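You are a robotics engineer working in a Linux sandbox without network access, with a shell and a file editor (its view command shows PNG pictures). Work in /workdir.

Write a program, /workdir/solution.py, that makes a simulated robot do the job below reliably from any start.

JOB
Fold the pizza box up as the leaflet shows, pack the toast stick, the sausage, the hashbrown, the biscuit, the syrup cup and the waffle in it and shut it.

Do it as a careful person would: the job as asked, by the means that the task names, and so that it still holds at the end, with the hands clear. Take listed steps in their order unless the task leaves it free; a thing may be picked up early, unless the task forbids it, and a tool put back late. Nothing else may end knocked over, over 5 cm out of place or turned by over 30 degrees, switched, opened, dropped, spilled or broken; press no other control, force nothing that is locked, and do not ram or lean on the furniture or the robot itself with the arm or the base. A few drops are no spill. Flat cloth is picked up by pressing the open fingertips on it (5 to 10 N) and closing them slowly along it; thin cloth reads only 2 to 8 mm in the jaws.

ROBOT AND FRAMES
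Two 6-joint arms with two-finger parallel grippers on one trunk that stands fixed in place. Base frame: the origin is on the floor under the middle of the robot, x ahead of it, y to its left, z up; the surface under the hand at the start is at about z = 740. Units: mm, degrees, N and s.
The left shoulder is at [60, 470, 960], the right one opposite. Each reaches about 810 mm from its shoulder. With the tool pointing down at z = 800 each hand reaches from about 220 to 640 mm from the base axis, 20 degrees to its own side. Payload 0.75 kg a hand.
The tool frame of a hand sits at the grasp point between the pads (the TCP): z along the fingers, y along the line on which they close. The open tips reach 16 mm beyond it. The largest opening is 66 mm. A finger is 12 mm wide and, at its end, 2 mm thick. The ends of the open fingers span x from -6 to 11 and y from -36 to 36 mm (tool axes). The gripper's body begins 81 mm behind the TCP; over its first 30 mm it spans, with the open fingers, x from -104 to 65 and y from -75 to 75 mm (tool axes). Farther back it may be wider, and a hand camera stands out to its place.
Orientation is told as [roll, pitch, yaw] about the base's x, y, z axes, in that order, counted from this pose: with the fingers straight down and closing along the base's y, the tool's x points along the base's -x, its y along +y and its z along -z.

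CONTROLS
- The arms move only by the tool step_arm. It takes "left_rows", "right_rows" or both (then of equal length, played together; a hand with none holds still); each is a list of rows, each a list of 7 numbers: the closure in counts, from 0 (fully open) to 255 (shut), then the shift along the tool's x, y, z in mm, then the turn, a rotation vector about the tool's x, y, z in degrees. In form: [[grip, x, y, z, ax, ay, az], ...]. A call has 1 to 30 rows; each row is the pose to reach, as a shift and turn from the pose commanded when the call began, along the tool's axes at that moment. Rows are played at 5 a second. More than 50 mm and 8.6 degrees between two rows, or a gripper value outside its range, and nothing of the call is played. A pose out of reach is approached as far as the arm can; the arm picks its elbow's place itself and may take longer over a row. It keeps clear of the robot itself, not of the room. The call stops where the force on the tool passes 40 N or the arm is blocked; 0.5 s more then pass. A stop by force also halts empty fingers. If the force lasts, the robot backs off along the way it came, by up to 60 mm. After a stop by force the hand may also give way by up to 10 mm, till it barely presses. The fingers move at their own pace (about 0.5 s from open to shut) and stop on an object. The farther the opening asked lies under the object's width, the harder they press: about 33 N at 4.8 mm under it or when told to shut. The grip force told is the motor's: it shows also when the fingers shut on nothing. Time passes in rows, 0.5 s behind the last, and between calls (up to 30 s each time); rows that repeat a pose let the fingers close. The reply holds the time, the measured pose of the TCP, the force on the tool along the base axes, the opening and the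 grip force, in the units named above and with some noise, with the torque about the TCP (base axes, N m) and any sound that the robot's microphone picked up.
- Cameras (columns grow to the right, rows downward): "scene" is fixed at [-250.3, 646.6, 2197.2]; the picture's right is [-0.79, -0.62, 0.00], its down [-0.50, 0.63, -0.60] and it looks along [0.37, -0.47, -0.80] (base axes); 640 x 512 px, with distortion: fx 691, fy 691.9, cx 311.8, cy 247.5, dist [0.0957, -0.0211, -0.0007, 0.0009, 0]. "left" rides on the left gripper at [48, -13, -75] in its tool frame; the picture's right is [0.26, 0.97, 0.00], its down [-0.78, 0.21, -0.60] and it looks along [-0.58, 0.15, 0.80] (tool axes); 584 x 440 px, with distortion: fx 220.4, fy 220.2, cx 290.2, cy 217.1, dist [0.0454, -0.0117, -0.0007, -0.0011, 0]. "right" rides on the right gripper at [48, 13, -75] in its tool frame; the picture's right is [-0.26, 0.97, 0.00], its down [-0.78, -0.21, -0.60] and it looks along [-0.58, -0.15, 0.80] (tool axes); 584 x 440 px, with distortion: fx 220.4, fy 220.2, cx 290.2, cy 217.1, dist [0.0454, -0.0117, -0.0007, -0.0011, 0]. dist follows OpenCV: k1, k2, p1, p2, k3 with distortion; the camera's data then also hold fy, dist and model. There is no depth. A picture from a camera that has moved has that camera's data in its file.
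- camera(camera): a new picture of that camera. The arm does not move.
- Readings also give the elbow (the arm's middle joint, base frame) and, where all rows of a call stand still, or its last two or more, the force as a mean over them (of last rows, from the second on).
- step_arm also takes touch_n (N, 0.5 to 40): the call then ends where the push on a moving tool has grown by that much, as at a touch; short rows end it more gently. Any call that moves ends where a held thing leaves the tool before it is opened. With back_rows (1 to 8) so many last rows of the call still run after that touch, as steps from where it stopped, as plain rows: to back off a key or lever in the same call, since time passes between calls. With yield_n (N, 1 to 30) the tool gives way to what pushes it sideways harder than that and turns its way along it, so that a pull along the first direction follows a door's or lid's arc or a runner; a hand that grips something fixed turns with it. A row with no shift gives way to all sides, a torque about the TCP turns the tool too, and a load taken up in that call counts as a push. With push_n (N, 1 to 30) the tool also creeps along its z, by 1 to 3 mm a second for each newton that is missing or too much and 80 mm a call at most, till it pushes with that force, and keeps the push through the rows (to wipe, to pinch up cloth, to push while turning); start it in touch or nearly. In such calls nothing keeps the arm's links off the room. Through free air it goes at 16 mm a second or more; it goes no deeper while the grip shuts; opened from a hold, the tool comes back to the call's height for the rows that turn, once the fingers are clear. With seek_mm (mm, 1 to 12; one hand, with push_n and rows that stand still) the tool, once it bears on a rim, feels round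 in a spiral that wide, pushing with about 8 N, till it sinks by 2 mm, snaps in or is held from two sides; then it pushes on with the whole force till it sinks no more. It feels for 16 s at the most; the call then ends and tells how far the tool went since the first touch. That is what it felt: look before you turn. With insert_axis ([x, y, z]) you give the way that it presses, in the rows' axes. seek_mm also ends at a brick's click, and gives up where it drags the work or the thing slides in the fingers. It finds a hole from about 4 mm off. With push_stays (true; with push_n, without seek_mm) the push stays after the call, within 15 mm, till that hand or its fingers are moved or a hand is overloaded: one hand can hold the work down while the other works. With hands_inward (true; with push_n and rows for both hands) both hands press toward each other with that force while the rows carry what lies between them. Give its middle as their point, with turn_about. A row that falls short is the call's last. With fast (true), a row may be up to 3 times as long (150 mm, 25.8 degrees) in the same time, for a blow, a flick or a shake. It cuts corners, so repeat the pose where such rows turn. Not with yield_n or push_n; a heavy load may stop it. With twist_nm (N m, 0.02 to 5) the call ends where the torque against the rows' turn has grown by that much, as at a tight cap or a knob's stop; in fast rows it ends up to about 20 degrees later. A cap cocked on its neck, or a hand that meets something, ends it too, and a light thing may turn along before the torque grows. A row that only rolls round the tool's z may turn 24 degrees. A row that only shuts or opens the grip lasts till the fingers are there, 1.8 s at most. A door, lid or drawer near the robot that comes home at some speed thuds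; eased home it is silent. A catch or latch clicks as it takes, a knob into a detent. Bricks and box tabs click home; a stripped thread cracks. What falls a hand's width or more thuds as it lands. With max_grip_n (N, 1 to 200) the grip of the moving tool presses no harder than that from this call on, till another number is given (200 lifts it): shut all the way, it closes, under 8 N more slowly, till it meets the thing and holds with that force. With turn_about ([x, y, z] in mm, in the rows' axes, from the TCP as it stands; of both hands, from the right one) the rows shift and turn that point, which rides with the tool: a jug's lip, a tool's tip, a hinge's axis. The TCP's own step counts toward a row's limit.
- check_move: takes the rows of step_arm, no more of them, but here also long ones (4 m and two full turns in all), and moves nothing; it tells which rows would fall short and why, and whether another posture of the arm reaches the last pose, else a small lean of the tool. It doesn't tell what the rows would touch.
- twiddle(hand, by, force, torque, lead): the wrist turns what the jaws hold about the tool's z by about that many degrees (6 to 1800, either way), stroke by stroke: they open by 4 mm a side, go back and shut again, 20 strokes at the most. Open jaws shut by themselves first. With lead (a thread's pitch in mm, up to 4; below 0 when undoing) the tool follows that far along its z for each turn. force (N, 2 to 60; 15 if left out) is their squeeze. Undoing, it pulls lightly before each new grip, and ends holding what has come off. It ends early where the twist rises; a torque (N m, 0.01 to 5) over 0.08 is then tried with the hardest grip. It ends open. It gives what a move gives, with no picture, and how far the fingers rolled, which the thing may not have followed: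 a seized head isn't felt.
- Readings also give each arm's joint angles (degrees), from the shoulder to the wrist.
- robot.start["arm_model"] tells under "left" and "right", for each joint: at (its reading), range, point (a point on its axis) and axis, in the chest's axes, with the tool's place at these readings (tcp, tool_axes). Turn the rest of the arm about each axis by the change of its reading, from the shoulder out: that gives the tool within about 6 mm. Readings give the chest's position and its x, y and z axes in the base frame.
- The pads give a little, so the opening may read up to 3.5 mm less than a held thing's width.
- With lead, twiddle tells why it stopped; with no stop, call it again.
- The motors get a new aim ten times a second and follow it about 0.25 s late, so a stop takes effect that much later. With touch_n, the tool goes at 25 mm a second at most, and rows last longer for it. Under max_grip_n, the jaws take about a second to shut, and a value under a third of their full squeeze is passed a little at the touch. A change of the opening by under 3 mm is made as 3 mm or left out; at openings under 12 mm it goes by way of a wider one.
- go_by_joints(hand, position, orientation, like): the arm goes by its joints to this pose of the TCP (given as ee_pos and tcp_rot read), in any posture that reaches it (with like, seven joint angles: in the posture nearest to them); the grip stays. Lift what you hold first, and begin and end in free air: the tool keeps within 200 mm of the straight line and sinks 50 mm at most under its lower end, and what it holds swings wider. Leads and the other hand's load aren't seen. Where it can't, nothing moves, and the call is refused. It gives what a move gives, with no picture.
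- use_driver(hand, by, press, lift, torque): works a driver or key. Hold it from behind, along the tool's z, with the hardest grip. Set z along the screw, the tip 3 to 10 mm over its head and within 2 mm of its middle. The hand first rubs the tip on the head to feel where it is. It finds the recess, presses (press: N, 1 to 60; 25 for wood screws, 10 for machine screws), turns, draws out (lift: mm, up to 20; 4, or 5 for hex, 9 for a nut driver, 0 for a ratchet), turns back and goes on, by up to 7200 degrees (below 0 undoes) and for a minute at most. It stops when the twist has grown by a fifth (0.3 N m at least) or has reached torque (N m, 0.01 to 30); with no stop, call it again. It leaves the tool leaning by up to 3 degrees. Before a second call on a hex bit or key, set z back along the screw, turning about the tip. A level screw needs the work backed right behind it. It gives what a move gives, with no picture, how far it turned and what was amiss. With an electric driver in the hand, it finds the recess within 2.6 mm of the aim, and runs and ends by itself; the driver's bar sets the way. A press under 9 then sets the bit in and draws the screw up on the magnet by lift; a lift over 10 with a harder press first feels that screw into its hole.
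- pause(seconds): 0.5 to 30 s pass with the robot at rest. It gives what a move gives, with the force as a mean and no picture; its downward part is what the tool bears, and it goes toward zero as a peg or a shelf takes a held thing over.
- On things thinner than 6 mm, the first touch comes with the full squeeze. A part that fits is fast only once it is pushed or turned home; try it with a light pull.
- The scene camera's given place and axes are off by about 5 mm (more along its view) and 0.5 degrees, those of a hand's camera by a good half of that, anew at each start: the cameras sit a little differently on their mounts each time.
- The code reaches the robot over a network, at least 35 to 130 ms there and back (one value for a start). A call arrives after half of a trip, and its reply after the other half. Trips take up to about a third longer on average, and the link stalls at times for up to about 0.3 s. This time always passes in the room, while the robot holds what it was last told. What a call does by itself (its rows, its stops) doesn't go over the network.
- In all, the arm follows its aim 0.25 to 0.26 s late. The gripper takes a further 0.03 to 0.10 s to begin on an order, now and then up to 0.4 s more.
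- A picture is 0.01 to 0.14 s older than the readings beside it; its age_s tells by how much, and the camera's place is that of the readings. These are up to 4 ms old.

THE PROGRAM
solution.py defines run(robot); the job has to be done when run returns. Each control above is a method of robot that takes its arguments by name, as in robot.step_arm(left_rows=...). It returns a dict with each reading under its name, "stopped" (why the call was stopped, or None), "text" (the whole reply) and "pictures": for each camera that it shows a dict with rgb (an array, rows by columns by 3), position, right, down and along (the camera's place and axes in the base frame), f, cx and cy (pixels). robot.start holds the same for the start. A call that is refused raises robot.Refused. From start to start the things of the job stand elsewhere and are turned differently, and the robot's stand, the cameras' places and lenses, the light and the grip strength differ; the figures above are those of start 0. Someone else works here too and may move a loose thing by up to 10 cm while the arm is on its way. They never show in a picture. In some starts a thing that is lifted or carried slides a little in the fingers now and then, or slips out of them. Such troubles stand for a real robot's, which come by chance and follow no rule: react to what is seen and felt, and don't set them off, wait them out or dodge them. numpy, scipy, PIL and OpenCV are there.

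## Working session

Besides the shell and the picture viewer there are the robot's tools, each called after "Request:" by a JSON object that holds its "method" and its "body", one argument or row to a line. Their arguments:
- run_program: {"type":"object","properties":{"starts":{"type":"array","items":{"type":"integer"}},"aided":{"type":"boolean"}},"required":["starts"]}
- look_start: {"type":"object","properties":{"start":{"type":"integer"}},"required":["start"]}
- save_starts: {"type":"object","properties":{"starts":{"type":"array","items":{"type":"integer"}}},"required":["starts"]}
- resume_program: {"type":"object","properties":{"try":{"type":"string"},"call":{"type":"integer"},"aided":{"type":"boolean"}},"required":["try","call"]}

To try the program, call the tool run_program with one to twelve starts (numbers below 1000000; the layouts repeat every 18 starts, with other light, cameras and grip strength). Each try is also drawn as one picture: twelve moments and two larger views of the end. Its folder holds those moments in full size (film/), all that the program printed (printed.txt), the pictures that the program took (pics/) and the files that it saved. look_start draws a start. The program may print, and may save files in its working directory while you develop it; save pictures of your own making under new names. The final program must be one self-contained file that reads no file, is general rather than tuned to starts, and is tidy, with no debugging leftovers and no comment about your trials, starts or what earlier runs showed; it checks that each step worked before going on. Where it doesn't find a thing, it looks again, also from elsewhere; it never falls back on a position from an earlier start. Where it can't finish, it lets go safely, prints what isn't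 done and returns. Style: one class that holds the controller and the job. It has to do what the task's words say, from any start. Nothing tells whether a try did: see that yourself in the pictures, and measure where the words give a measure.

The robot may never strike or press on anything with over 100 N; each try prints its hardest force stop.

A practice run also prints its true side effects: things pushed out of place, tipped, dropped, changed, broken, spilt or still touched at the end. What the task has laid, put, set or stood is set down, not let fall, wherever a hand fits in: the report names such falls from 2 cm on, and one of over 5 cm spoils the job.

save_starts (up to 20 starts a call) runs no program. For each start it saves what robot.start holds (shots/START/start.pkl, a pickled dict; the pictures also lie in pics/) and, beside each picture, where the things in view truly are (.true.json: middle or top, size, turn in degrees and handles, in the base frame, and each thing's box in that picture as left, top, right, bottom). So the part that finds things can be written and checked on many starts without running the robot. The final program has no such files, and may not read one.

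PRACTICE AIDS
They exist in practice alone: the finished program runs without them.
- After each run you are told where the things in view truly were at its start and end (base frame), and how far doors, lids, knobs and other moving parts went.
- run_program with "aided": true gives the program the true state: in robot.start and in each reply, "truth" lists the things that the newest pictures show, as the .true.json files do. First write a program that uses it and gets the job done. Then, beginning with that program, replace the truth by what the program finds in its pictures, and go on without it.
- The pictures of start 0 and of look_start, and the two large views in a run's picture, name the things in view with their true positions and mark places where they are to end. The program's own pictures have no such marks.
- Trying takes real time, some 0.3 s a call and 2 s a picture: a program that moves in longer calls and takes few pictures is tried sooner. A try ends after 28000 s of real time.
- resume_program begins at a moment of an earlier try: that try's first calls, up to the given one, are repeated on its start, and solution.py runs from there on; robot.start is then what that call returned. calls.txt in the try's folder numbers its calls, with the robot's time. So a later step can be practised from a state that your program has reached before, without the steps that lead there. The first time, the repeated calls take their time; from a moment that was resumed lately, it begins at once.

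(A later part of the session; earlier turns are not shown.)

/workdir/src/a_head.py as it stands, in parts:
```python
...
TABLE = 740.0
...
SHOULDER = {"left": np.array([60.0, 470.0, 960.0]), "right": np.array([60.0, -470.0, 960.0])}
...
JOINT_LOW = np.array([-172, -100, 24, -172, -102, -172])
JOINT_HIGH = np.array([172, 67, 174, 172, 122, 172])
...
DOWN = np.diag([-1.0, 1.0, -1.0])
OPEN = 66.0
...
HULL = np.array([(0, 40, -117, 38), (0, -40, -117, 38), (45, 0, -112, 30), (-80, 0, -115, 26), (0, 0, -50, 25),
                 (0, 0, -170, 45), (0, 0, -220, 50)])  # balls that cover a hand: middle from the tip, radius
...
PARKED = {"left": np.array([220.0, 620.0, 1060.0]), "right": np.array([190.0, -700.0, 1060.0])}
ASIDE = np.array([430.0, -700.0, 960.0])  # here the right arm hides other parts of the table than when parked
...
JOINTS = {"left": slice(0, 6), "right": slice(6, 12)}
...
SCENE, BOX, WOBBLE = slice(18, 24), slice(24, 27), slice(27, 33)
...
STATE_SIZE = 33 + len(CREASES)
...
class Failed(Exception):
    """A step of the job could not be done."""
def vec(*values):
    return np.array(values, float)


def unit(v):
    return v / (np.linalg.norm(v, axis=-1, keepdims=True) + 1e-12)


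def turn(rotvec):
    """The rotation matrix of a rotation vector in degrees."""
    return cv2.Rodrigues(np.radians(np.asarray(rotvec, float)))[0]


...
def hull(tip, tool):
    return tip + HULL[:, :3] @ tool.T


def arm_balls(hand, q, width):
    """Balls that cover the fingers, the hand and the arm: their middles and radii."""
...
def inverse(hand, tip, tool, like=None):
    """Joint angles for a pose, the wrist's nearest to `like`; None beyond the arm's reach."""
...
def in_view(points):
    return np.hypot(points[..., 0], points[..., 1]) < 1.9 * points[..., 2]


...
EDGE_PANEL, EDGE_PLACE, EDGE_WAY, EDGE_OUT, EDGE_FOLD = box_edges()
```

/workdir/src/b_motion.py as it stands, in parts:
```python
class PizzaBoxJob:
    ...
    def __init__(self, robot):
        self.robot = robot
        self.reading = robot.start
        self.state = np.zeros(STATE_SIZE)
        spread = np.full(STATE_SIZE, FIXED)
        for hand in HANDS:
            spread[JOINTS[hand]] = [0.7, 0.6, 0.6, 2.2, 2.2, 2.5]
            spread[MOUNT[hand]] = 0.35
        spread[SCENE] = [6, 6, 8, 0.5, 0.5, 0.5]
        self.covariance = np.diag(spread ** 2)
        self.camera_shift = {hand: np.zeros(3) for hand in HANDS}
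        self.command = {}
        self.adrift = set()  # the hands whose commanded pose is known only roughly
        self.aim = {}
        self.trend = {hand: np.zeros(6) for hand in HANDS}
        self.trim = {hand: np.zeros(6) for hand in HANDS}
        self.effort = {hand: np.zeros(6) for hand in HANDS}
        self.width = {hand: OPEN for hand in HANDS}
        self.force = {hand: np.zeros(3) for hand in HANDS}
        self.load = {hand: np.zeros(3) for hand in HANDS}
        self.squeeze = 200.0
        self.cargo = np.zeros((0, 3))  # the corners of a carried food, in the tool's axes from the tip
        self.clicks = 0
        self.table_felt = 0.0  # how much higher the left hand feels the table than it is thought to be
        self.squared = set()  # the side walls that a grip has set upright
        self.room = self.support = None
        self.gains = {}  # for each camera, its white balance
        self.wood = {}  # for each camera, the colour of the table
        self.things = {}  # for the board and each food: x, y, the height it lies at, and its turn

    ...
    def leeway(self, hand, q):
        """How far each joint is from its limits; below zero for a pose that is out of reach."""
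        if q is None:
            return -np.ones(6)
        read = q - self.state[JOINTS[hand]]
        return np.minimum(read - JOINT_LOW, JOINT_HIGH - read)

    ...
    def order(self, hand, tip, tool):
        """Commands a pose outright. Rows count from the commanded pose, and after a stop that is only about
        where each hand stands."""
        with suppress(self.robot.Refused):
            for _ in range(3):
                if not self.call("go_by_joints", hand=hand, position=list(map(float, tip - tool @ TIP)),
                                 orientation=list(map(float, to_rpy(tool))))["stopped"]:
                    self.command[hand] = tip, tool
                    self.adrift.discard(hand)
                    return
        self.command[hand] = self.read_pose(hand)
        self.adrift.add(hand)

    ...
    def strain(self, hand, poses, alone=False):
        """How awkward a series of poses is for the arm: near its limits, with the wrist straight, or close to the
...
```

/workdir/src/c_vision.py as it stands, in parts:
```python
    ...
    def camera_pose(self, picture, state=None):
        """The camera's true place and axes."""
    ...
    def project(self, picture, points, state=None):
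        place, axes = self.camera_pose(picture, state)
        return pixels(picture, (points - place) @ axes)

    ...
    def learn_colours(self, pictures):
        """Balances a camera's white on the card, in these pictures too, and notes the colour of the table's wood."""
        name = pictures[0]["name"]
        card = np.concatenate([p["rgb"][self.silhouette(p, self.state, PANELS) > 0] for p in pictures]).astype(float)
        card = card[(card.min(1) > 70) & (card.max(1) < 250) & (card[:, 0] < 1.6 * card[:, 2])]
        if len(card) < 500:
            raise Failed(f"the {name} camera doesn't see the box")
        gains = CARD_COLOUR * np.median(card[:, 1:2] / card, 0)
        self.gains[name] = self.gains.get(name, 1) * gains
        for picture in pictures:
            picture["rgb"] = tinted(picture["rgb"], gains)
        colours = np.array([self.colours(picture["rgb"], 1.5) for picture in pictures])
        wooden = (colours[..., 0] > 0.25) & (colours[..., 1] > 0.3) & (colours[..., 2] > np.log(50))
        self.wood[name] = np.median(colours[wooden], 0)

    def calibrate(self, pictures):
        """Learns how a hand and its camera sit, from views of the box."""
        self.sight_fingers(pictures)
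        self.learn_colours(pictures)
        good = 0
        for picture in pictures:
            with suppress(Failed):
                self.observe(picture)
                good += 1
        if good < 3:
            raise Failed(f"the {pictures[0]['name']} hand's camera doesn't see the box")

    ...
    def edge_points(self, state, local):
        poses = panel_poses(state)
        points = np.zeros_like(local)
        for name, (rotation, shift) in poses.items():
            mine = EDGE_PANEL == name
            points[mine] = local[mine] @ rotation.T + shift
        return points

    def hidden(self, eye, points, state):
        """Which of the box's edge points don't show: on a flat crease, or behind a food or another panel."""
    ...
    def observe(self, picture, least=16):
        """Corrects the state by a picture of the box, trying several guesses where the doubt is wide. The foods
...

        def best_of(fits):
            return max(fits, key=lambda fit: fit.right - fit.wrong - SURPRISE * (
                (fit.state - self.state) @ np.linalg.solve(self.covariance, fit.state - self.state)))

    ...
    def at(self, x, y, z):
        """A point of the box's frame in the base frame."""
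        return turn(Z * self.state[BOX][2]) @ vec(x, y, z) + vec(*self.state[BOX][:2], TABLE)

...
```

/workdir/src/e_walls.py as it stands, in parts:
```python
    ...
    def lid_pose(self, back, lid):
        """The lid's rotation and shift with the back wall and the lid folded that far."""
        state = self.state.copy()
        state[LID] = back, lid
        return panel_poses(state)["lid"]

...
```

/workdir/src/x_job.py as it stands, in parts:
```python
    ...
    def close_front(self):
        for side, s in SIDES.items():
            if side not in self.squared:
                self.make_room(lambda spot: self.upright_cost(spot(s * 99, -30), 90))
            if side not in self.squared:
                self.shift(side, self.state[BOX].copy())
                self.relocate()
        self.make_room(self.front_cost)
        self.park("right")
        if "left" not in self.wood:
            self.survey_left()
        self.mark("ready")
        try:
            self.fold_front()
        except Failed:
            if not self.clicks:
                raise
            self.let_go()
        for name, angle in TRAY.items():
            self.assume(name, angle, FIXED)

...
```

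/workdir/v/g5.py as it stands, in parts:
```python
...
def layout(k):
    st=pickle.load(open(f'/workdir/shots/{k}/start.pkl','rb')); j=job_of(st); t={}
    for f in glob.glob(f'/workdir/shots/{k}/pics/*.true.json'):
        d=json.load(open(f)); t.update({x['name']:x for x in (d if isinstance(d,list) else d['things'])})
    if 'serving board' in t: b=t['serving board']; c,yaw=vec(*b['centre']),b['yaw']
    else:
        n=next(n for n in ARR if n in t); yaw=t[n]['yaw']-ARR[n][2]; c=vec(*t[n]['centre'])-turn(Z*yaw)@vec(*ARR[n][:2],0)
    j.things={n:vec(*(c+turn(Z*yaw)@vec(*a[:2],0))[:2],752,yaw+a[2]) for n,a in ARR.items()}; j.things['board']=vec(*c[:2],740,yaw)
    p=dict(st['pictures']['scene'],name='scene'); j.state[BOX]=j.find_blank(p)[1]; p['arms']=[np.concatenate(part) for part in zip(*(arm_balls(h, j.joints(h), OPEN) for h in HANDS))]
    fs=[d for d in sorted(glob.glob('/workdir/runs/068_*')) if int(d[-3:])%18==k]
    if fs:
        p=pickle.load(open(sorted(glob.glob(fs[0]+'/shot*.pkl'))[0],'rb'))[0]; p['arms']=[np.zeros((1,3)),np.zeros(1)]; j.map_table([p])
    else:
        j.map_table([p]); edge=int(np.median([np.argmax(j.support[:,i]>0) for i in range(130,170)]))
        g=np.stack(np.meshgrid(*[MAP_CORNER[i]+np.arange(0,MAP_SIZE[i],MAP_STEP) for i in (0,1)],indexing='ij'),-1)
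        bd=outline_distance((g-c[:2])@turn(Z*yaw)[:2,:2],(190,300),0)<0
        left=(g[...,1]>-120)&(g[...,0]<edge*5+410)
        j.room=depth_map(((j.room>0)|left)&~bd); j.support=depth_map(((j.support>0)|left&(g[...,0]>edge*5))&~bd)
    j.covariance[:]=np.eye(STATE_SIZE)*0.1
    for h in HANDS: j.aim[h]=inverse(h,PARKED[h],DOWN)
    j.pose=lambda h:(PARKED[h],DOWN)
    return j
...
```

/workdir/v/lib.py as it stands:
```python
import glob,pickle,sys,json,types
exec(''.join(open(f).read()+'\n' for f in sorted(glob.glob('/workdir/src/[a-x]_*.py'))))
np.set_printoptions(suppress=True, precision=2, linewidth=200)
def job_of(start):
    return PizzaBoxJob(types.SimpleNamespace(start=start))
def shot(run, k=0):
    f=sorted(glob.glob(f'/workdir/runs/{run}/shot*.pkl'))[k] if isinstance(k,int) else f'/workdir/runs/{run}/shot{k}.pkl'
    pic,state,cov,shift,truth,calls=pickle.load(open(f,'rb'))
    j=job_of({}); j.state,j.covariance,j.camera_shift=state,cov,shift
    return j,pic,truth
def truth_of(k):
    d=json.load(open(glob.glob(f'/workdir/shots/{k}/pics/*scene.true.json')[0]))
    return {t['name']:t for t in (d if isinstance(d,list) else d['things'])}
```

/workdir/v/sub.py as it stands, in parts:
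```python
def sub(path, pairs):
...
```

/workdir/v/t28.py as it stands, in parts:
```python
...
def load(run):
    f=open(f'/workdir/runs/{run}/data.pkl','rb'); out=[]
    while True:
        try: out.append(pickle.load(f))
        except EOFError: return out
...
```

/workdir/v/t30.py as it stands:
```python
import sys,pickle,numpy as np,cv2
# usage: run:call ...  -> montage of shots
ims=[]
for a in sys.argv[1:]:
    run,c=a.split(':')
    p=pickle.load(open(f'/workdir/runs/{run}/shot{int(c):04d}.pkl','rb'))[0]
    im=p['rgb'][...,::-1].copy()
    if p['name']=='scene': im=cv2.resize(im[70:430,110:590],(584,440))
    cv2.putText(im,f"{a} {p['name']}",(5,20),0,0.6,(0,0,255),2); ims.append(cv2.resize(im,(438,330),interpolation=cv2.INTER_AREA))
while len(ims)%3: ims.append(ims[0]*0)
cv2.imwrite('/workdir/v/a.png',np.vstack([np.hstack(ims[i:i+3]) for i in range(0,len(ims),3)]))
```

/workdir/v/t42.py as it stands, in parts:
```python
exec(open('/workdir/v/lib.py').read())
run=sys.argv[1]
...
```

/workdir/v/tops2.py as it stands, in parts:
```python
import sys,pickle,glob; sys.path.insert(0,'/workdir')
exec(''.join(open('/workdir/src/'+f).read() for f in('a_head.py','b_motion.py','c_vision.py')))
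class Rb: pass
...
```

View /workdir/v/a.png

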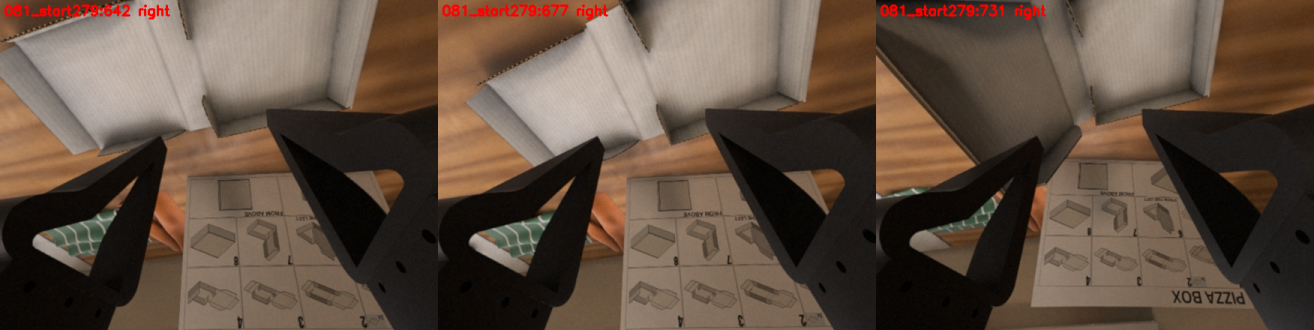

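```bash
cd /workdir; r=081_start278; ls runs/$r | grep -E 'shot03[3-5]|ov_03[3-5]' | tr '\n' ' '; python3 - <<'E'
import cv2,glob,numpy as np,pickle
r='runs/081_start278'
fs=[f for f in sorted(glob.glob(r+'/shot*.pkl')) if 336<=int(f[-8:-4])<=357]
exec(open('/workdir/v/lib.py').read())
ims=[]
for f in fs:
    j,p,t=shot('081_start278',f[-8:-4])
    if p['name']!='left': continue
    im=p['rgb'][...,::-1].copy()
    eye,ax=j.camera_pose(p)
    pts=j.edge_points(j.state,EDGE_PLACE); ok=in_view((pts-eye)@ax)&~j.hidden(eye,pts,j.state)
    for u,v in j.project(p,pts[ok]): cv2.circle(im,(int(u),int(v)),1,(0,255,0),-1)
    cv2.putText(im,f[-8:-4],(5,20),0,0.6,(0,0,255),2)
    ims.append(cv2.resize(im,(438,330),interpolation=cv2.INTER_AREA))
while len(ims)%3: ims.append(ims[0]*0)
cv2.imwrite('/workdir/v/a.png',np.vstack([np.hstack(ims[i:i+3]) for i in range(0,len(ims),3)]))
E
grep -n -E "PARKED|ASIDE|^BEAM|^SHOULDER|^PALE|^WARM" src/a_head.py
```

```text
ov_0334_look.png ov_0347_look.png ov_0353_look.png ov_0357_look.png shot0334.pkl shot0338.pkl shot0340.pkl shot0342.pkl shot0344.pkl shot0347.pkl shot0353.pkl shot0357.pkl 23:SHOULDER = {"left": np.array([60.0, 470.0, 960.0]), "right": np.array([60.0, -470.0, 960.0])}
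38:PARKED = {"left": np.array([220.0, 620.0, 1060.0]), "right": np.array([190.0, -700.0, 1060.0])}
39:ASIDE = np.array([430.0, -700.0, 960.0])  # here the right arm hides other parts of the table than when parked
40:BEAM = 200.0  # no part of a hand may come nearer to the robot's frame than this x
48:PALE, WARM = 0.39, 0.5  # the log of red over blue is under the one on card and over the other on wood
```

View /workdir/v/a.png

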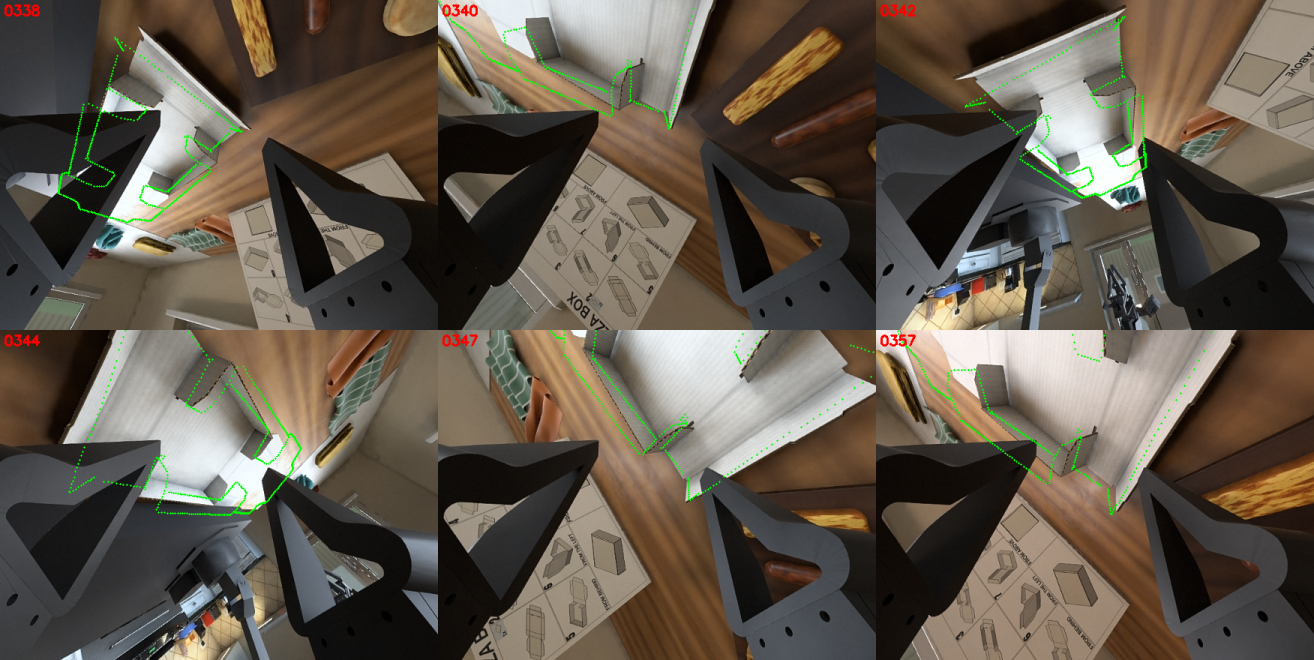

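```bash
cd /workdir; cp -r src src_old18; cat > /tmp/ed1.py <<'E'
exec(open('/workdir/v/sub.py').read())
sub('c_vision.py',[
(('''        good = 0
        for picture in pictures:''','''doesn't see the box")

    def top_view'''),'''        name, before = pictures[0]["name"], (self.state, self.covariance)
        for first in range(len(pictures)):
            self.state, self.covariance = map(np.copy, before)
            good = 0
            for picture in pictures[first:] + pictures[:first]:
                with suppress(Failed):
                    self.observe(picture)
                    good += 1
            if good >= 4 - (first > 2):
                return self.surveyed.add(name)
        self.state, self.covariance = before
        raise Failed(f"the {name} hand's camera doesn't see the box")

    def top_view'''),
('''
        def best_of(fits):''','''        wrist = np.eye(STATE_SIZE)[JOINTS.get(picture["name"], slice(0))][3:] * doubt
        if wrist.max(initial=0) > 2:
            guesses += [self.state + 1.6 * vec(*signs) @ wrist for signs in product((-1, 0, 1), repeat=3) if sum(signs) % 2]

        def best_of(fits):'''),
])
sub('b_motion.py',[('''        self.room = self.support = None
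''','''        self.surveyed = set()  # the hands of which it is known how they truly sit
        self.room = self.support = None
''')])
sub('e_walls.py',[]) 
sub('x_job.py',[('if "left" not in self.wood:','if "left" not in self.surveyed:')])
E
cat v/sub.py; python3 /tmp/ed1.py; sed -n '/def calibrate/,/def top_view/p' src/c_vision.py; grep -n "JOINTS =" src/a_head.py; grep -n "self.wood" src/*.py | cut -c1-140
```

```text
def sub(path, pairs):
    path='/workdir/src/'+path
    s=open(path).read()
    for a,b in pairs:
        if isinstance(a,tuple):
            i=s.index(a[0]); k=s.index(a[1],i) if a[1] else len(s); s=s[:i]+b+s[k:]
        else:
            assert s.count(a)==1,(path,a,s.count(a)); s=s.replace(a,b)
    open(path,'w').write(s)
    def calibrate(self, pictures):
        """Learns how a hand and its camera sit, from views of the box."""
        self.sight_fingers(pictures)
        self.learn_colours(pictures)
        name, before = pictures[0]["name"], (self.state, self.covariance)
        for first in range(len(pictures)):
            self.state, self.covariance = map(np.copy, before)
            good = 0
            for picture in pictures[first:] + pictures[:first]:
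                with suppress(Failed):
                    self.observe(picture)
                    good += 1
            if good >= 4 - (first > 2):
                return self.surveyed.add(name)
        self.state, self.covariance = before
        raise Failed(f"the {name} hand's camera doesn't see the box")

    def top_viewdoesn't see the box")
120:JOINTS = {"left": slice(0, 6), "right": slice(6, 12)}
src/b_motion.py:32:        self.wood = {}  # for each camera, the colour of the table
src/c_vision.py:77:        self.wood[name] = np.median(colours[wooden], 0)
src/f_food.py:34:        (size, corner, tint, grain, glares, brim), wood = THINGS[name], self.wood[picture["name"]]
```

```bash
cd /workdir; python3 - <<'E'
s=open('src/c_vision.py').read()
s=s.replace('''    def top_viewdoesn't see the box")

    def top_view''','''    def top_view''')
open('src/c_vision.py','w').write(s)
E
sed -n '/def calibrate/,/def find_blank/p' src/c_vision.py | tail -14
cat > v/t43.py <<'E'
exec(open('/workdir/v/lib.py').read())
import time
for run in sys.argv[1:]:
    fs=sorted(glob.glob(f'runs/{run}/shot*.pkl'))
    ks=[f[-8:-4] for f in fs if pickle.load(open(f,'rb'))[0]['name']=='left'][:5]
    ps=[shot(run,k) for k in ks]
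    j=ps[-1][0]; out=[]
    j.seen=lambda p,f: out.append(f"{f.right}/{f.wrong}")
    t=time.process_time()
    try: j.calibrate([p[1] for p in ps])
    except Failed as e: out.append(str(e))
    print(run[-3:],*out,j.state[JOINTS['left']].round(1),f"{time.process_time()-t:.0f}s")
E
python3 v/t43.py 081_start278 081_start271 081_start285 & python3 v/t43.py 081_start279 081_start281  081_start274; wait; for s in 271 285 279 281 274; do grep -m5 'look left' runs/081_start$s/log.txt | awk '{printf "%s ", $5}'; echo; done
```

```text
                return self.surveyed.add(name)
        self.state, self.covariance = before
        raise Failed(f"the {name} hand's camera doesn't see the box")

    def top_view(self, picture, height, corner, size, scale):
        """The picture as seen from straight above at that height; rows run along x, columns along y."""
        x, y = np.meshgrid(*(corner[i] + np.arange(0, size[i], scale) for i in (0, 1)), indexing="ij")
        place, axes = self.camera_pose(picture)
        points = (np.stack([x, y, np.full_like(x, height)], -1) - place) @ axes
        spot = pixels(picture, points).astype(np.float32)
        spot[np.hypot(points[..., 0], points[..., 1]) > 1.8 * points[..., 2]] = -9
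        return cv2.remap(picture["rgb"], spot[..., 0], spot[..., 1], cv2.INTER_LINEAR)

    def find_blank(self, picture):
279 181/0 112/0 158/0 167/0 88/0 [-0.8 -0.4  0.2  2.9 -0.1 -2. ] 15s
281 129/0 114/0 105/0 94/0 106/1 [-0.4 -0.1  0.2  0.9  2.7  0.4] 19s
274 148/0 77/0 122/0 145/0 68/0 [-0.4  0.1  0.   0.1 -0.   2.8] 17s
278 122/0 106/0 123/0 78/0 104/0 [-1.4 -0.4 -0.1  5.7 -1.3  0.9] 15s
271 123/0 88/0 240/0 179/0 77/0 [ 0.3 -0.1  0.1  0.9  0.9 -1.3] 19s
285 148/0 104/0 74/0 81/0 109/0 [ 0.   0.2  0.   0.4 -1.2 -3.7] 17s
123/0 89/0 241/0 180/0 76/0 
148/0 106/0 73/0 80/0 108/0 
178/0 116/0 154/0 169/0 88/0 
121/0 112/0 113/0 93/0 106/1 
147/0 79/0 118/0 146/0 67/0 
```

```bash
cd /workdir; cat > v/t44.py <<'E'
exec(open('/workdir/v/lib.py').read())
j,p,t=shot('081_start271','0690')
j.aim={'right':np.zeros(6),'left':np.zeros(6)}
def pose(s,sense,tilt,along,back,lid):
    rotation, shift = j.lid_pose(back, lid)
    return (rotation @ vec(s * 90.5, along, 22) + shift, rotation @ turn(X * tilt) @ turn(Y * -3 * s) @ turn(Z * 90 * sense) @ DOWN, 0)
start=np.zeros(2); up=list(np.linspace(start+[8,3],(86,3),9)); over=list(np.linspace(up[-1],(34,58),6)[1:])
print(JOINT_LOW,JOINT_HIGH)
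for s,sense in product((1,-1),(1,-1)):
    q=None;o=[]
    for a in [start]+up+over:
        q=inverse('right',*pose(s,sense,45,-262,*a)[:2],like=q); l=j.leeway('right',q); o.append(f"{l.min():.0f}j{l.argmin()}")
    print(s,sense,*o, j.strain('right',[pose(s,sense,45,-262,*a) for a in [start]+up+over],alone=True))
j.state[JOINTS['right']]=0
for yaw in (-30,-10,10,30):
  print('yaw',yaw)
  for x in (340,400,460,520):
    o=[]
    for y in (-250,-200,-150,-100,-50,0,50):
        j.state[BOX]=x,y,yaw
        f=lambda tilts,alongs:min(j.strain('right',[pose(s,e,tl,al,*a) for a in [start,up[3],up[-1],over[-1]]],alone=True) for s in (1,-1) for e in (1,-1) for tl in tilts for al in alongs)
        o.append(f"{f([45],[-262]):3.0f}/{f([45,58,32],[-262,-235]):3.0f}")
    print(x,*o)
E
python3 v/t44.py
```

```text
[-172 -100   24 -172 -102 -172] [172  67 174 172 122 172]
1 1 27j1 35j1 39j1 40j1 39j1 35j1 28j1 17j1 -1j0 -1j0 -1j0 -1j0 -1j0 -1j0 -1j0 inf
1 -1 27j1 34j1 39j1 40j1 40j1 36j1 29j1 19j1 -1j0 -1j0 -1j0 -1j0 -1j0 -1j0 -1j0 inf
-1 1 19j5 36j2 39j2 45j2 54j2 57j1 46j4 33j4 19j4 4j4 5j4 7j4 9j4 10j4 11j4 inf
-1 -1 35j2 35j2 39j2 45j2 48j5 35j5 27j5 22j5 19j4 4j4 6j4 7j4 9j4 10j4 11j4 16.603326514497862
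yaw -30
340  50/ 18  50/ 30  56/ 41  59/ 43 inf/ 58 inf/ 56 inf/inf
400   3/  0   8/  2 inf/  7 inf/  4 inf/ 33 inf/inf inf/inf
460  10/  0  78/  0 inf/ 63 inf/ 77 inf/inf inf/inf inf/inf
520  17/  9 inf/  9 inf/  9 inf/inf inf/inf inf/inf inf/inf
yaw -10
340   0/  0   0/  0   5/  0  13/  0 inf/  8 inf/ 84 inf/inf
400   1/  0   3/  0  13/  0  21/  6 inf/ 19 inf/ 22 inf/inf
460   0/  0   3/  0   9/  0 inf/  1 inf/inf inf/inf inf/inf
520   1/  0   7/  0  15/  0 inf/  7 inf/inf inf/inf inf/inf
yaw 10
340   1/  1   1/  1   1/  1   9/  1  26/ 12  35/ 16 inf/ 26
400   0/  0   0/  0   0/  0   1/  0   9/  0 inf/  1 inf/ 39
460   1/  1   1/  0   1/  0   3/  1  14/  1 inf/ 14 inf/inf
520   4/  1   1/  1   1/  1   9/  4 inf/  8 inf/inf inf/inf
yaw 30
340  12/  4  12/  2  12/  0  12/  0  12/  1  13/  1  24/  1
400   6/  1   4/  1   2/  1   1/  1   1/  1   2/  1  33/  9
460  18/  4  14/  2  12/  2  11/  2  11/  3  12/ 10 inf/inf
520 inf/ 18 inf/ 15 inf/ 14 inf/ 14 inf/ 15 inf/inf inf/inf
```

```bash
cd /workdir; cat > v/t44.py <<'E'
exec(open('/workdir/v/lib.py').read())
j,p,t=shot('081_start271','0690')
j.aim={'right':np.zeros(6),'left':np.zeros(6)}
def pose(s,sense,tilt,along,back,lid):
    rotation, shift = j.lid_pose(back, lid)
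    return (rotation @ vec(s * 90.5, along, 22) + shift, rotation @ turn(X * tilt) @ turn(Y * -3 * s) @ turn(Z * 90 * sense) @ DOWN, 0)
start=np.zeros(2); up=list(np.linspace(start+[8,3],(86,3),9)); over=list(np.linspace(up[-1],(34,58),6)[1:])
j.state[JOINTS['right']]=0
print(HULL)
for e in (1,-1):
    for tl in (45,52,58):
        tip,tool,_=pose(1,e,tl,-262,0,0); print(e,tl,round((hull(tip,tool)[:,2]-HULL[:,3]).min()-TABLE), 'camera side up' if tool[2,0]>0 else 'camera down')
for yaw in (-30,-15,0,15,30):
  print('yaw',yaw)
  for x in (340,400,460,520):
    o=[]
    for y in (-200,-150,-100,-50,0,50):
        j.state[BOX]=x,y,yaw
        f=lambda tilts,alongs:min(j.strain('right',[pose(s,e,tl,al,*a) for a in [start,up[3],up[-1],over[-1]]],alone=True) for s in (1,-1) for e in (1,-1) for tl in tilts for al in alongs)
        o.append(f"{f([45],[-262,-225]):3.0f}/{f([45,55],[-262,-225]):3.0f}({np.linalg.norm((j.at(0,100,0)-SHOULDER['right'])[:2]):3.0f})")
    print(x,*o)
E
python3 v/t44.py; grep -h '\] wing (' runs/079_start*/log.txt runs/081_start*/log.txt | awk '{printf "%s%s %.0f; ", $4,$5,$6}'
```

```text
[[   0   40 -117   38]
 [   0  -40 -117   38]
 [  45    0 -112   30]
 [ -80    0 -115   26]
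 [   0    0  -50   25]
 [   0    0 -170   45]
 [   0    0 -220   50]]
1 45 32 camera down
1 52 25 camera down
1 58 13 camera down
-1 45 21 camera side up
-1 52 4 camera side up
-1 58 -11 camera side up
yaw -30
340  50/ 44(486)  36/ 36(524)  37/ 37(563) inf/ 49(605) inf/inf(647) inf/inf(691)
400   5/  3(528)  14/ 14(563) 122/  9(600) inf/129(639) inf/inf(680) inf/inf(721)
460  21/  1(574)  56/ 56(606) inf/ 67(641) inf/inf(678) inf/inf(716) inf/inf(755)
520  19/ 19(622) inf/ 15(652) inf/inf(685) inf/inf(719) inf/inf(755) inf/inf(793)
yaw -15
340   0/  0(477)   1/  0(517)  14/  3(558) 109/109(600) inf/108(644) inf/inf(688)
400   1/  0(518)  12/  0(554)  42/ 11(593) inf/ 44(633) inf/inf(674) inf/inf(717)
460   4/  1(562)  11/  4(596) inf/inf(632) inf/inf(670) inf/inf(709) inf/inf(749)
520   6/  0(609)  19/  2(640) inf/inf(674) inf/inf(709) inf/inf(746) inf/inf(785)
yaw 0
340   1/  0(464)   1/  0(505)  10/  0(547)  40/ 15(591) inf/inf(635) inf/inf(680)
400   0/  0(502)   0/  0(540)   2/  0(580)  12/  1(621) inf/ 17(664) inf/inf(707)
460   1/  0(545)   1/  0(580)   6/  0(617)  26/  5(656) inf/inf(696) inf/inf(738)
520   1/  1(590)   3/  1(623)  21/  3(658) inf/ 41(694) inf/inf(732) inf/inf(772)
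yaw 15
340   1/  1(446)   1/  1(488)   6/  3(531)  18/ 13(576)  25/ 13(621) inf/ 24(667)
400   0/  0(483)   1/  0(522)   1/  0(562)   1/  0(605)  16/  1(648) inf/ 36(692)
460   1/  1(524)   1/  1(560)   1/  1(598)   6/  1(638) inf/ 12(679) inf/inf(721)
520   4/  4(568)   2/  2(602)   2/  2(637)  31/  7(675) inf/inf(714) inf/inf(754)
yaw 30
340  11/  0(424)  11/  0(467)  12/  0(511)  12/  1(556)  12/  1(602)  23/  1(649)
400   1/  1(460)   1/  1(499)   1/  1(541)   1/  1(584)   1/  1(628)  26/  7(672)
460   9/  9(500)   8/  8(536)   8/  8(575)   8/  8(616)  10/ 10(658) inf/inf(700)
520 inf/inf(543) inf/inf(577) inf/inf(614) inf/inf(652) inf/inf(691) inf/inf(732)
(1,-1) 1; (-1,-1) 18; (-1,-1) 1; (1,-1) 0; (-1,-1) 1; (-1,-1) 1; (-1,-1) 0; (-1,-1) 1; (-1,-1) 3; (-1,-1) 11; (-1,-1) 1; (-1,-1) 9; (1,1) 0; (1,1) 0; (1,1) 0; (-1,-1) 5; (-1,-1) 7; (-1,-1) 4; (-1,-1) 2; (-1,-1) 1; (-1,-1) 3; (-1,-1) 2; (-1,-1) 5; (1,-1) 0; (1,-1) 12; (-1,-1) 16; 
```

```bash
cd /workdir; cat > v/t45.py <<'E'
exec(open('/workdir/v/lib.py').read())
j,p,t=shot('081_start271','0690')
j.aim={'right':np.zeros(6),'left':np.zeros(6)}
def pose(s,sense,tilt,along,back,lid):
    rotation, shift = j.lid_pose(back, lid)
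    return (rotation @ vec(s * 90.5, along, 22) + shift, rotation @ turn(X * tilt) @ turn(Y * -3 * s) @ turn(Z * 90 * sense) @ DOWN, 0)
j.state[JOINTS['right']]=0
rng=np.random.default_rng(0); P=rng.uniform([320,-220,-30],[520,60,35],(700,3)); S=[]
for b in P:
    j.state[BOX]=b
    S.append(min(j.strain('right',[pose(s,e,45,al,*a) for a in [(0,0),(40,3),(86,3),(34,58)]],alone=True) for s in (1,-1) for e in (1,-1) for al in (-262,-230)))
S=np.array(S); c,s=np.cos(np.radians(P[:,2])),np.sin(np.radians(P[:,2]))
best=[]
for px in range(-300,301,25):
  for py in range(0,500,25):
    pt=P[:,:2]+np.stack([c*px-s*py,s*px+c*py],1); r=np.linalg.norm(pt-SHOULDER['right'][:2],axis=1)
    for R in range(400,1000,10):
        best.append((3*((r<R)&(S>25)).sum()+((r>R)&(S<12)).sum(),px,py,R))
print(sorted(best)[:6],(S>25).sum(),(S<12).sum())
_,px,py,R=min(best); pt=P[:,:2]+np.stack([c*px-s*py,s*px+c*py],1); r=np.linalg.norm(pt-SHOULDER['right'][:2],axis=1)
for lo in range(-100,80,20): m=(r-R>=lo)&(r-R<lo+20); print(lo,m.sum(),np.isinf(S[m]).sum(),np.median(S[m]).round())
print(P[(r<R)&np.isinf(S)].round())
E
python3 v/t45.py
```

```text
[(np.int64(40), -150, 150, 580), (np.int64(41), -200, 25, 450), (np.int64(42), -200, 50, 470), (np.int64(42), -125, 225, 660), (np.int64(42), -125, 250, 680), (np.int64(43), -175, 75, 500)] 289 315
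-100 42 0 2.0
-80 46 1 1.0
-60 46 0 1.0
-40 39 0 4.0
-20 57 1 7.0
0 36 1 17.0
20 54 11 23.0
40 50 35 inf
60 51 50 inf
[[ 482.  -83.   34.]
 [ 489. -101.   34.]
 [ 511.  -19.   29.]
 [ 508.  -66.   30.]
 [ 502. -218.   34.]
 [ 499. -196.   33.]]
```

```bash
cd /workdir; cat > v/t46.py <<'E'
exec(open('/workdir/v/lib.py').read())
j,p,t=shot('081_start279','0729')
pts=j.edge_points(j.state,EDGE_PLACE)[::5]-j.at(0,0,0)
cands={'P':PARKED['right'],'A':ASIDE,'B':vec(330,-900,900),'C':vec(560,-560,900),'D':vec(300,-760,900)}
for k in range(18):
    eye=vec(*pickle.load(open(f'shots/{k}/start.pkl','rb'))['pictures']['scene']['position'])
    o=[]
    for n,c in cands.items():
        m,r=arm_balls('right',inverse('right',c,DOWN),OPEN); ml,rl=arm_balls('left',inverse('left',PARKED['left'],DOWN),OPEN); m=np.r_[m,ml]; r=np.r_[r,rl]
        fr=[]
        for b in ((400,-130,740),(400,-30,740),(450,-280,740)):
            P=pts+b; aside=((m-eye)**2).sum(1)-(unit(P-eye)@(m-eye).T)**2
            fr.append((aside<r**2).any(1).mean())
        o.append(n+' '+'/'.join(f'{100*f:.0f}' for f in fr))
    if any(x[2:]!='0/0/0' for x in o): print(k,eye.round(),*o)
E
python3 v/t46.py
```

```text
0 [-250.  647. 2197.] P 0/0/0 A 0/0/0 B 0/0/0 C 0/0/1 D 0/0/0
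3 [  42. -312. 2211.] P 0/0/0 A 0/0/0 B 0/0/0 C 0/0/2 D 0/0/0
6 [ 105. -457. 2138.] P 0/0/0 A 0/0/0 B 0/0/0 C 0/0/6 D 0/0/0
7 [ -19. -483. 2138.] P 0/0/0 A 0/0/0 B 0/0/0 C 0/0/7 D 0/0/0
8 [ 151. -386. 1873.] P 0/0/0 A 0/0/0 B 0/0/0 C 0/0/2 D 0/0/0
9 [  80. -464. 1841.] P 0/0/0 A 0/0/0 B 0/0/0 C 0/0/6 D 0/0/0
11 [ 229. -489. 1820.] P 0/0/0 A 0/0/0 B 0/0/0 C 0/0/7 D 0/0/0
15 [ 108. -666. 2118.] P 0/0/0 A 0/0/0 B 0/0/0 C 0/0/30 D 0/0/0
17 [ 413. -515. 1821.] P 0/0/0 A 0/0/0 B 0/0/0 C 0/0/7 D 0/0/0
```

```bash
cd /workdir; grep -n "def arm_balls" -A16 src/a_head.py; grep -n "def links" -A16 src/a_head.py; r=081_start279; python3 v/t30.py $r:3 $r:5 $r:7; python3 - <<'E'
import pickle
exec(open('/workdir/v/lib.py').read())
j,p,t=shot('081_start279','0729'); print(p['position']); print(p['arms'][0][len(p['arms'][0])//2:][:8].round())
E
```

```text
197:def arm_balls(hand, q, width):
198-    """Balls that cover the fingers, the hand and the arm: their middles and radii."""
199-    elbow, wrist, tip, tool, _ = links(hand, q)
200-    fingers = [(0, s * (width + thickness) / 2, -depth, max(thickness / 2, 4.5))
201-               for depth, thickness in ((4, 4), (13, 7.5), (24, 12), (37, 17), (52, 23), (70, 26)) for s in (1, -1)]
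202-    balls = np.vstack([fingers, HULL[HULL[:, 2] < -80]])
203-    return (np.vstack([tip + balls[:, :3] @ tool.T, np.linspace(wrist, elbow, 6)[1:], np.linspace(elbow, SHOULDER[hand], 6)[1:]]),
204-            np.r_[balls[:, 3], np.full(10, 45)])
205-
206-
207-def outline_distance(places, size, corner):
208-    """How far places lie outside a rectangle with round corners about the origin; below zero inside it."""
209-    beyond = np.abs(places[..., :2]) - np.asarray(size)[..., :2] / 2 + np.asarray(corner)[..., None]
210-    return np.linalg.norm(excess(beyond), axis=-1) + np.minimum(beyond.max(-1), 0) - corner
211-
212-
213-def clearance(middles, radii, solids):
176:def links(hand, q):
177-    """The elbow, the wrist, the tip, the tool's axes and the six joint axes."""
178-    q = q * MIRROR[hand]
179-    base = turn(Z * q[0])
180-    fore = base @ turn(Y * (q[1] + q[2]))
181-    rolled = fore @ turn(Z * q[3])
182-    tool = rolled @ turn(Y * q[4]) @ turn(Z * q[5])
183-    elbow = SHOULDER[hand] + base @ turn(Y * q[1]) @ UPPER_ARM
184-    wrist = elbow + fore[:, 2] * FOREARM
185-    axes = np.array([Z, base[:, 1], base[:, 1], fore[:, 2], rolled[:, 1], tool[:, 2]])
186-    return elbow, wrist, wrist + tool @ (TIP + Z * HAND_LENGTH), tool, axes * MIRROR[hand][:, None]
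187-
188-
189-def forward(hand, q):
190-    return links(hand, q)[2:4]
191-
192-
[-428.5 -855.  1799.1]
[[ 191. -666. 1066.]
 [ 191. -736. 1067.]
 [ 191. -664. 1075.]
 [ 191. -738. 1076.]
 [ 191. -662. 1086.]
 [ 191. -740. 1087.]
 [ 191. -659. 1099.]
 [ 191. -742. 1100.]]
```

View /workdir/v/a.png

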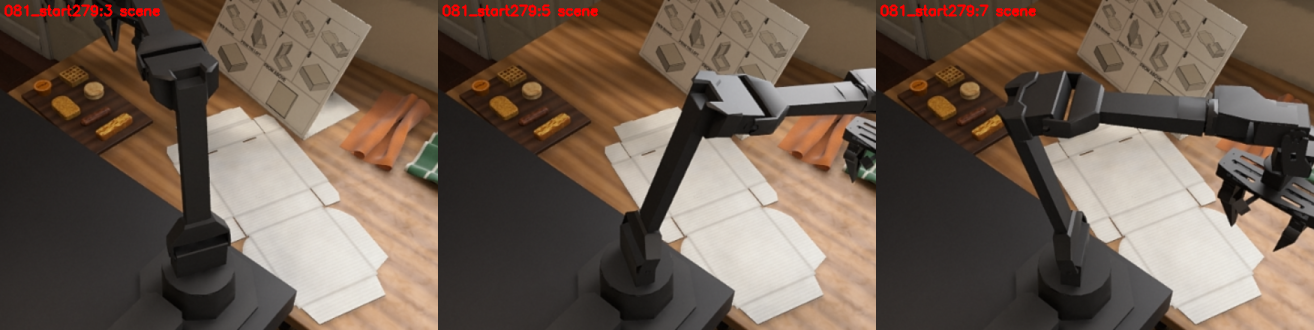

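```bash
cd /workdir; cat > v/t46.py <<'E'
exec(open('/workdir/v/lib.py').read())
j,p,t=shot('081_start279','0729')
pts=j.edge_points(j.state,EDGE_PLACE)[::5]-j.at(0,0,0)
cands={'P':PARKED['right'],'A':ASIDE,'B':vec(330,-800,900),'C':vec(300,-300,1060)}
seen=set();n0=0
for f in sorted(glob.glob('runs/*/shot0003.pkl')):
    eye=pickle.load(open(f,'rb'))[0]['position']; k=f.split('start')[1].split('/')[0]
    if k in seen: continue
    seen.add(k); o=[]; bad=0
    for n,c in cands.items():
        m,r=arm_balls('right',inverse('right',c,DOWN),OPEN); ml,rl=arm_balls('left',inverse('left',PARKED['left'],DOWN),OPEN); m=np.r_[m,ml]; r=np.r_[r,rl]
        fr=[]
        for b in ((400,-130,740),(400,-30,740),(450,-280,740)):
            P=pts+b; aside=((m-eye)**2).sum(1)-(unit(P-eye)@(m-eye).T)**2
            fr.append((aside<r**2).any(1).mean())
        o.append(n+' '+'/'.join(f'{100*f:.0f}' for f in fr)); bad+=n=='P' and max(fr)>0.1
    if bad: print(k,eye.round(),*o)
print(len(seen))
E
python3 v/t46.py; grep -n '"scene"' src/[c-x]*.py | cut -c1-150
```

```text
264 [   87. -1231.  1657.] P 53/54/17 A 49/74/36 B 53/41/53 C 0/1/0
279 [-428. -855. 1799.] P 69/48/66 A 15/0/39 B 0/0/50 C 33/40/43
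29
src/c_vision.py:19:        if name == "scene":
src/c_wplace.py:39:        for camera in ("right", "scene")[::1 if flat else -1]:
src/c_wplace.py:40:            if camera == "scene":
src/f_food.py:92:        if not self.sight(name, self.shoot("scene"), near, 125):
src/f_food.py:112:        picture, middle = self.shoot("scene"), vec(470, 60, TABLE)
src/x_job.py:8:        pictures = [self.shoot("scene")]
src/x_job.py:11:            pictures.append(self.shoot("scene"))
```

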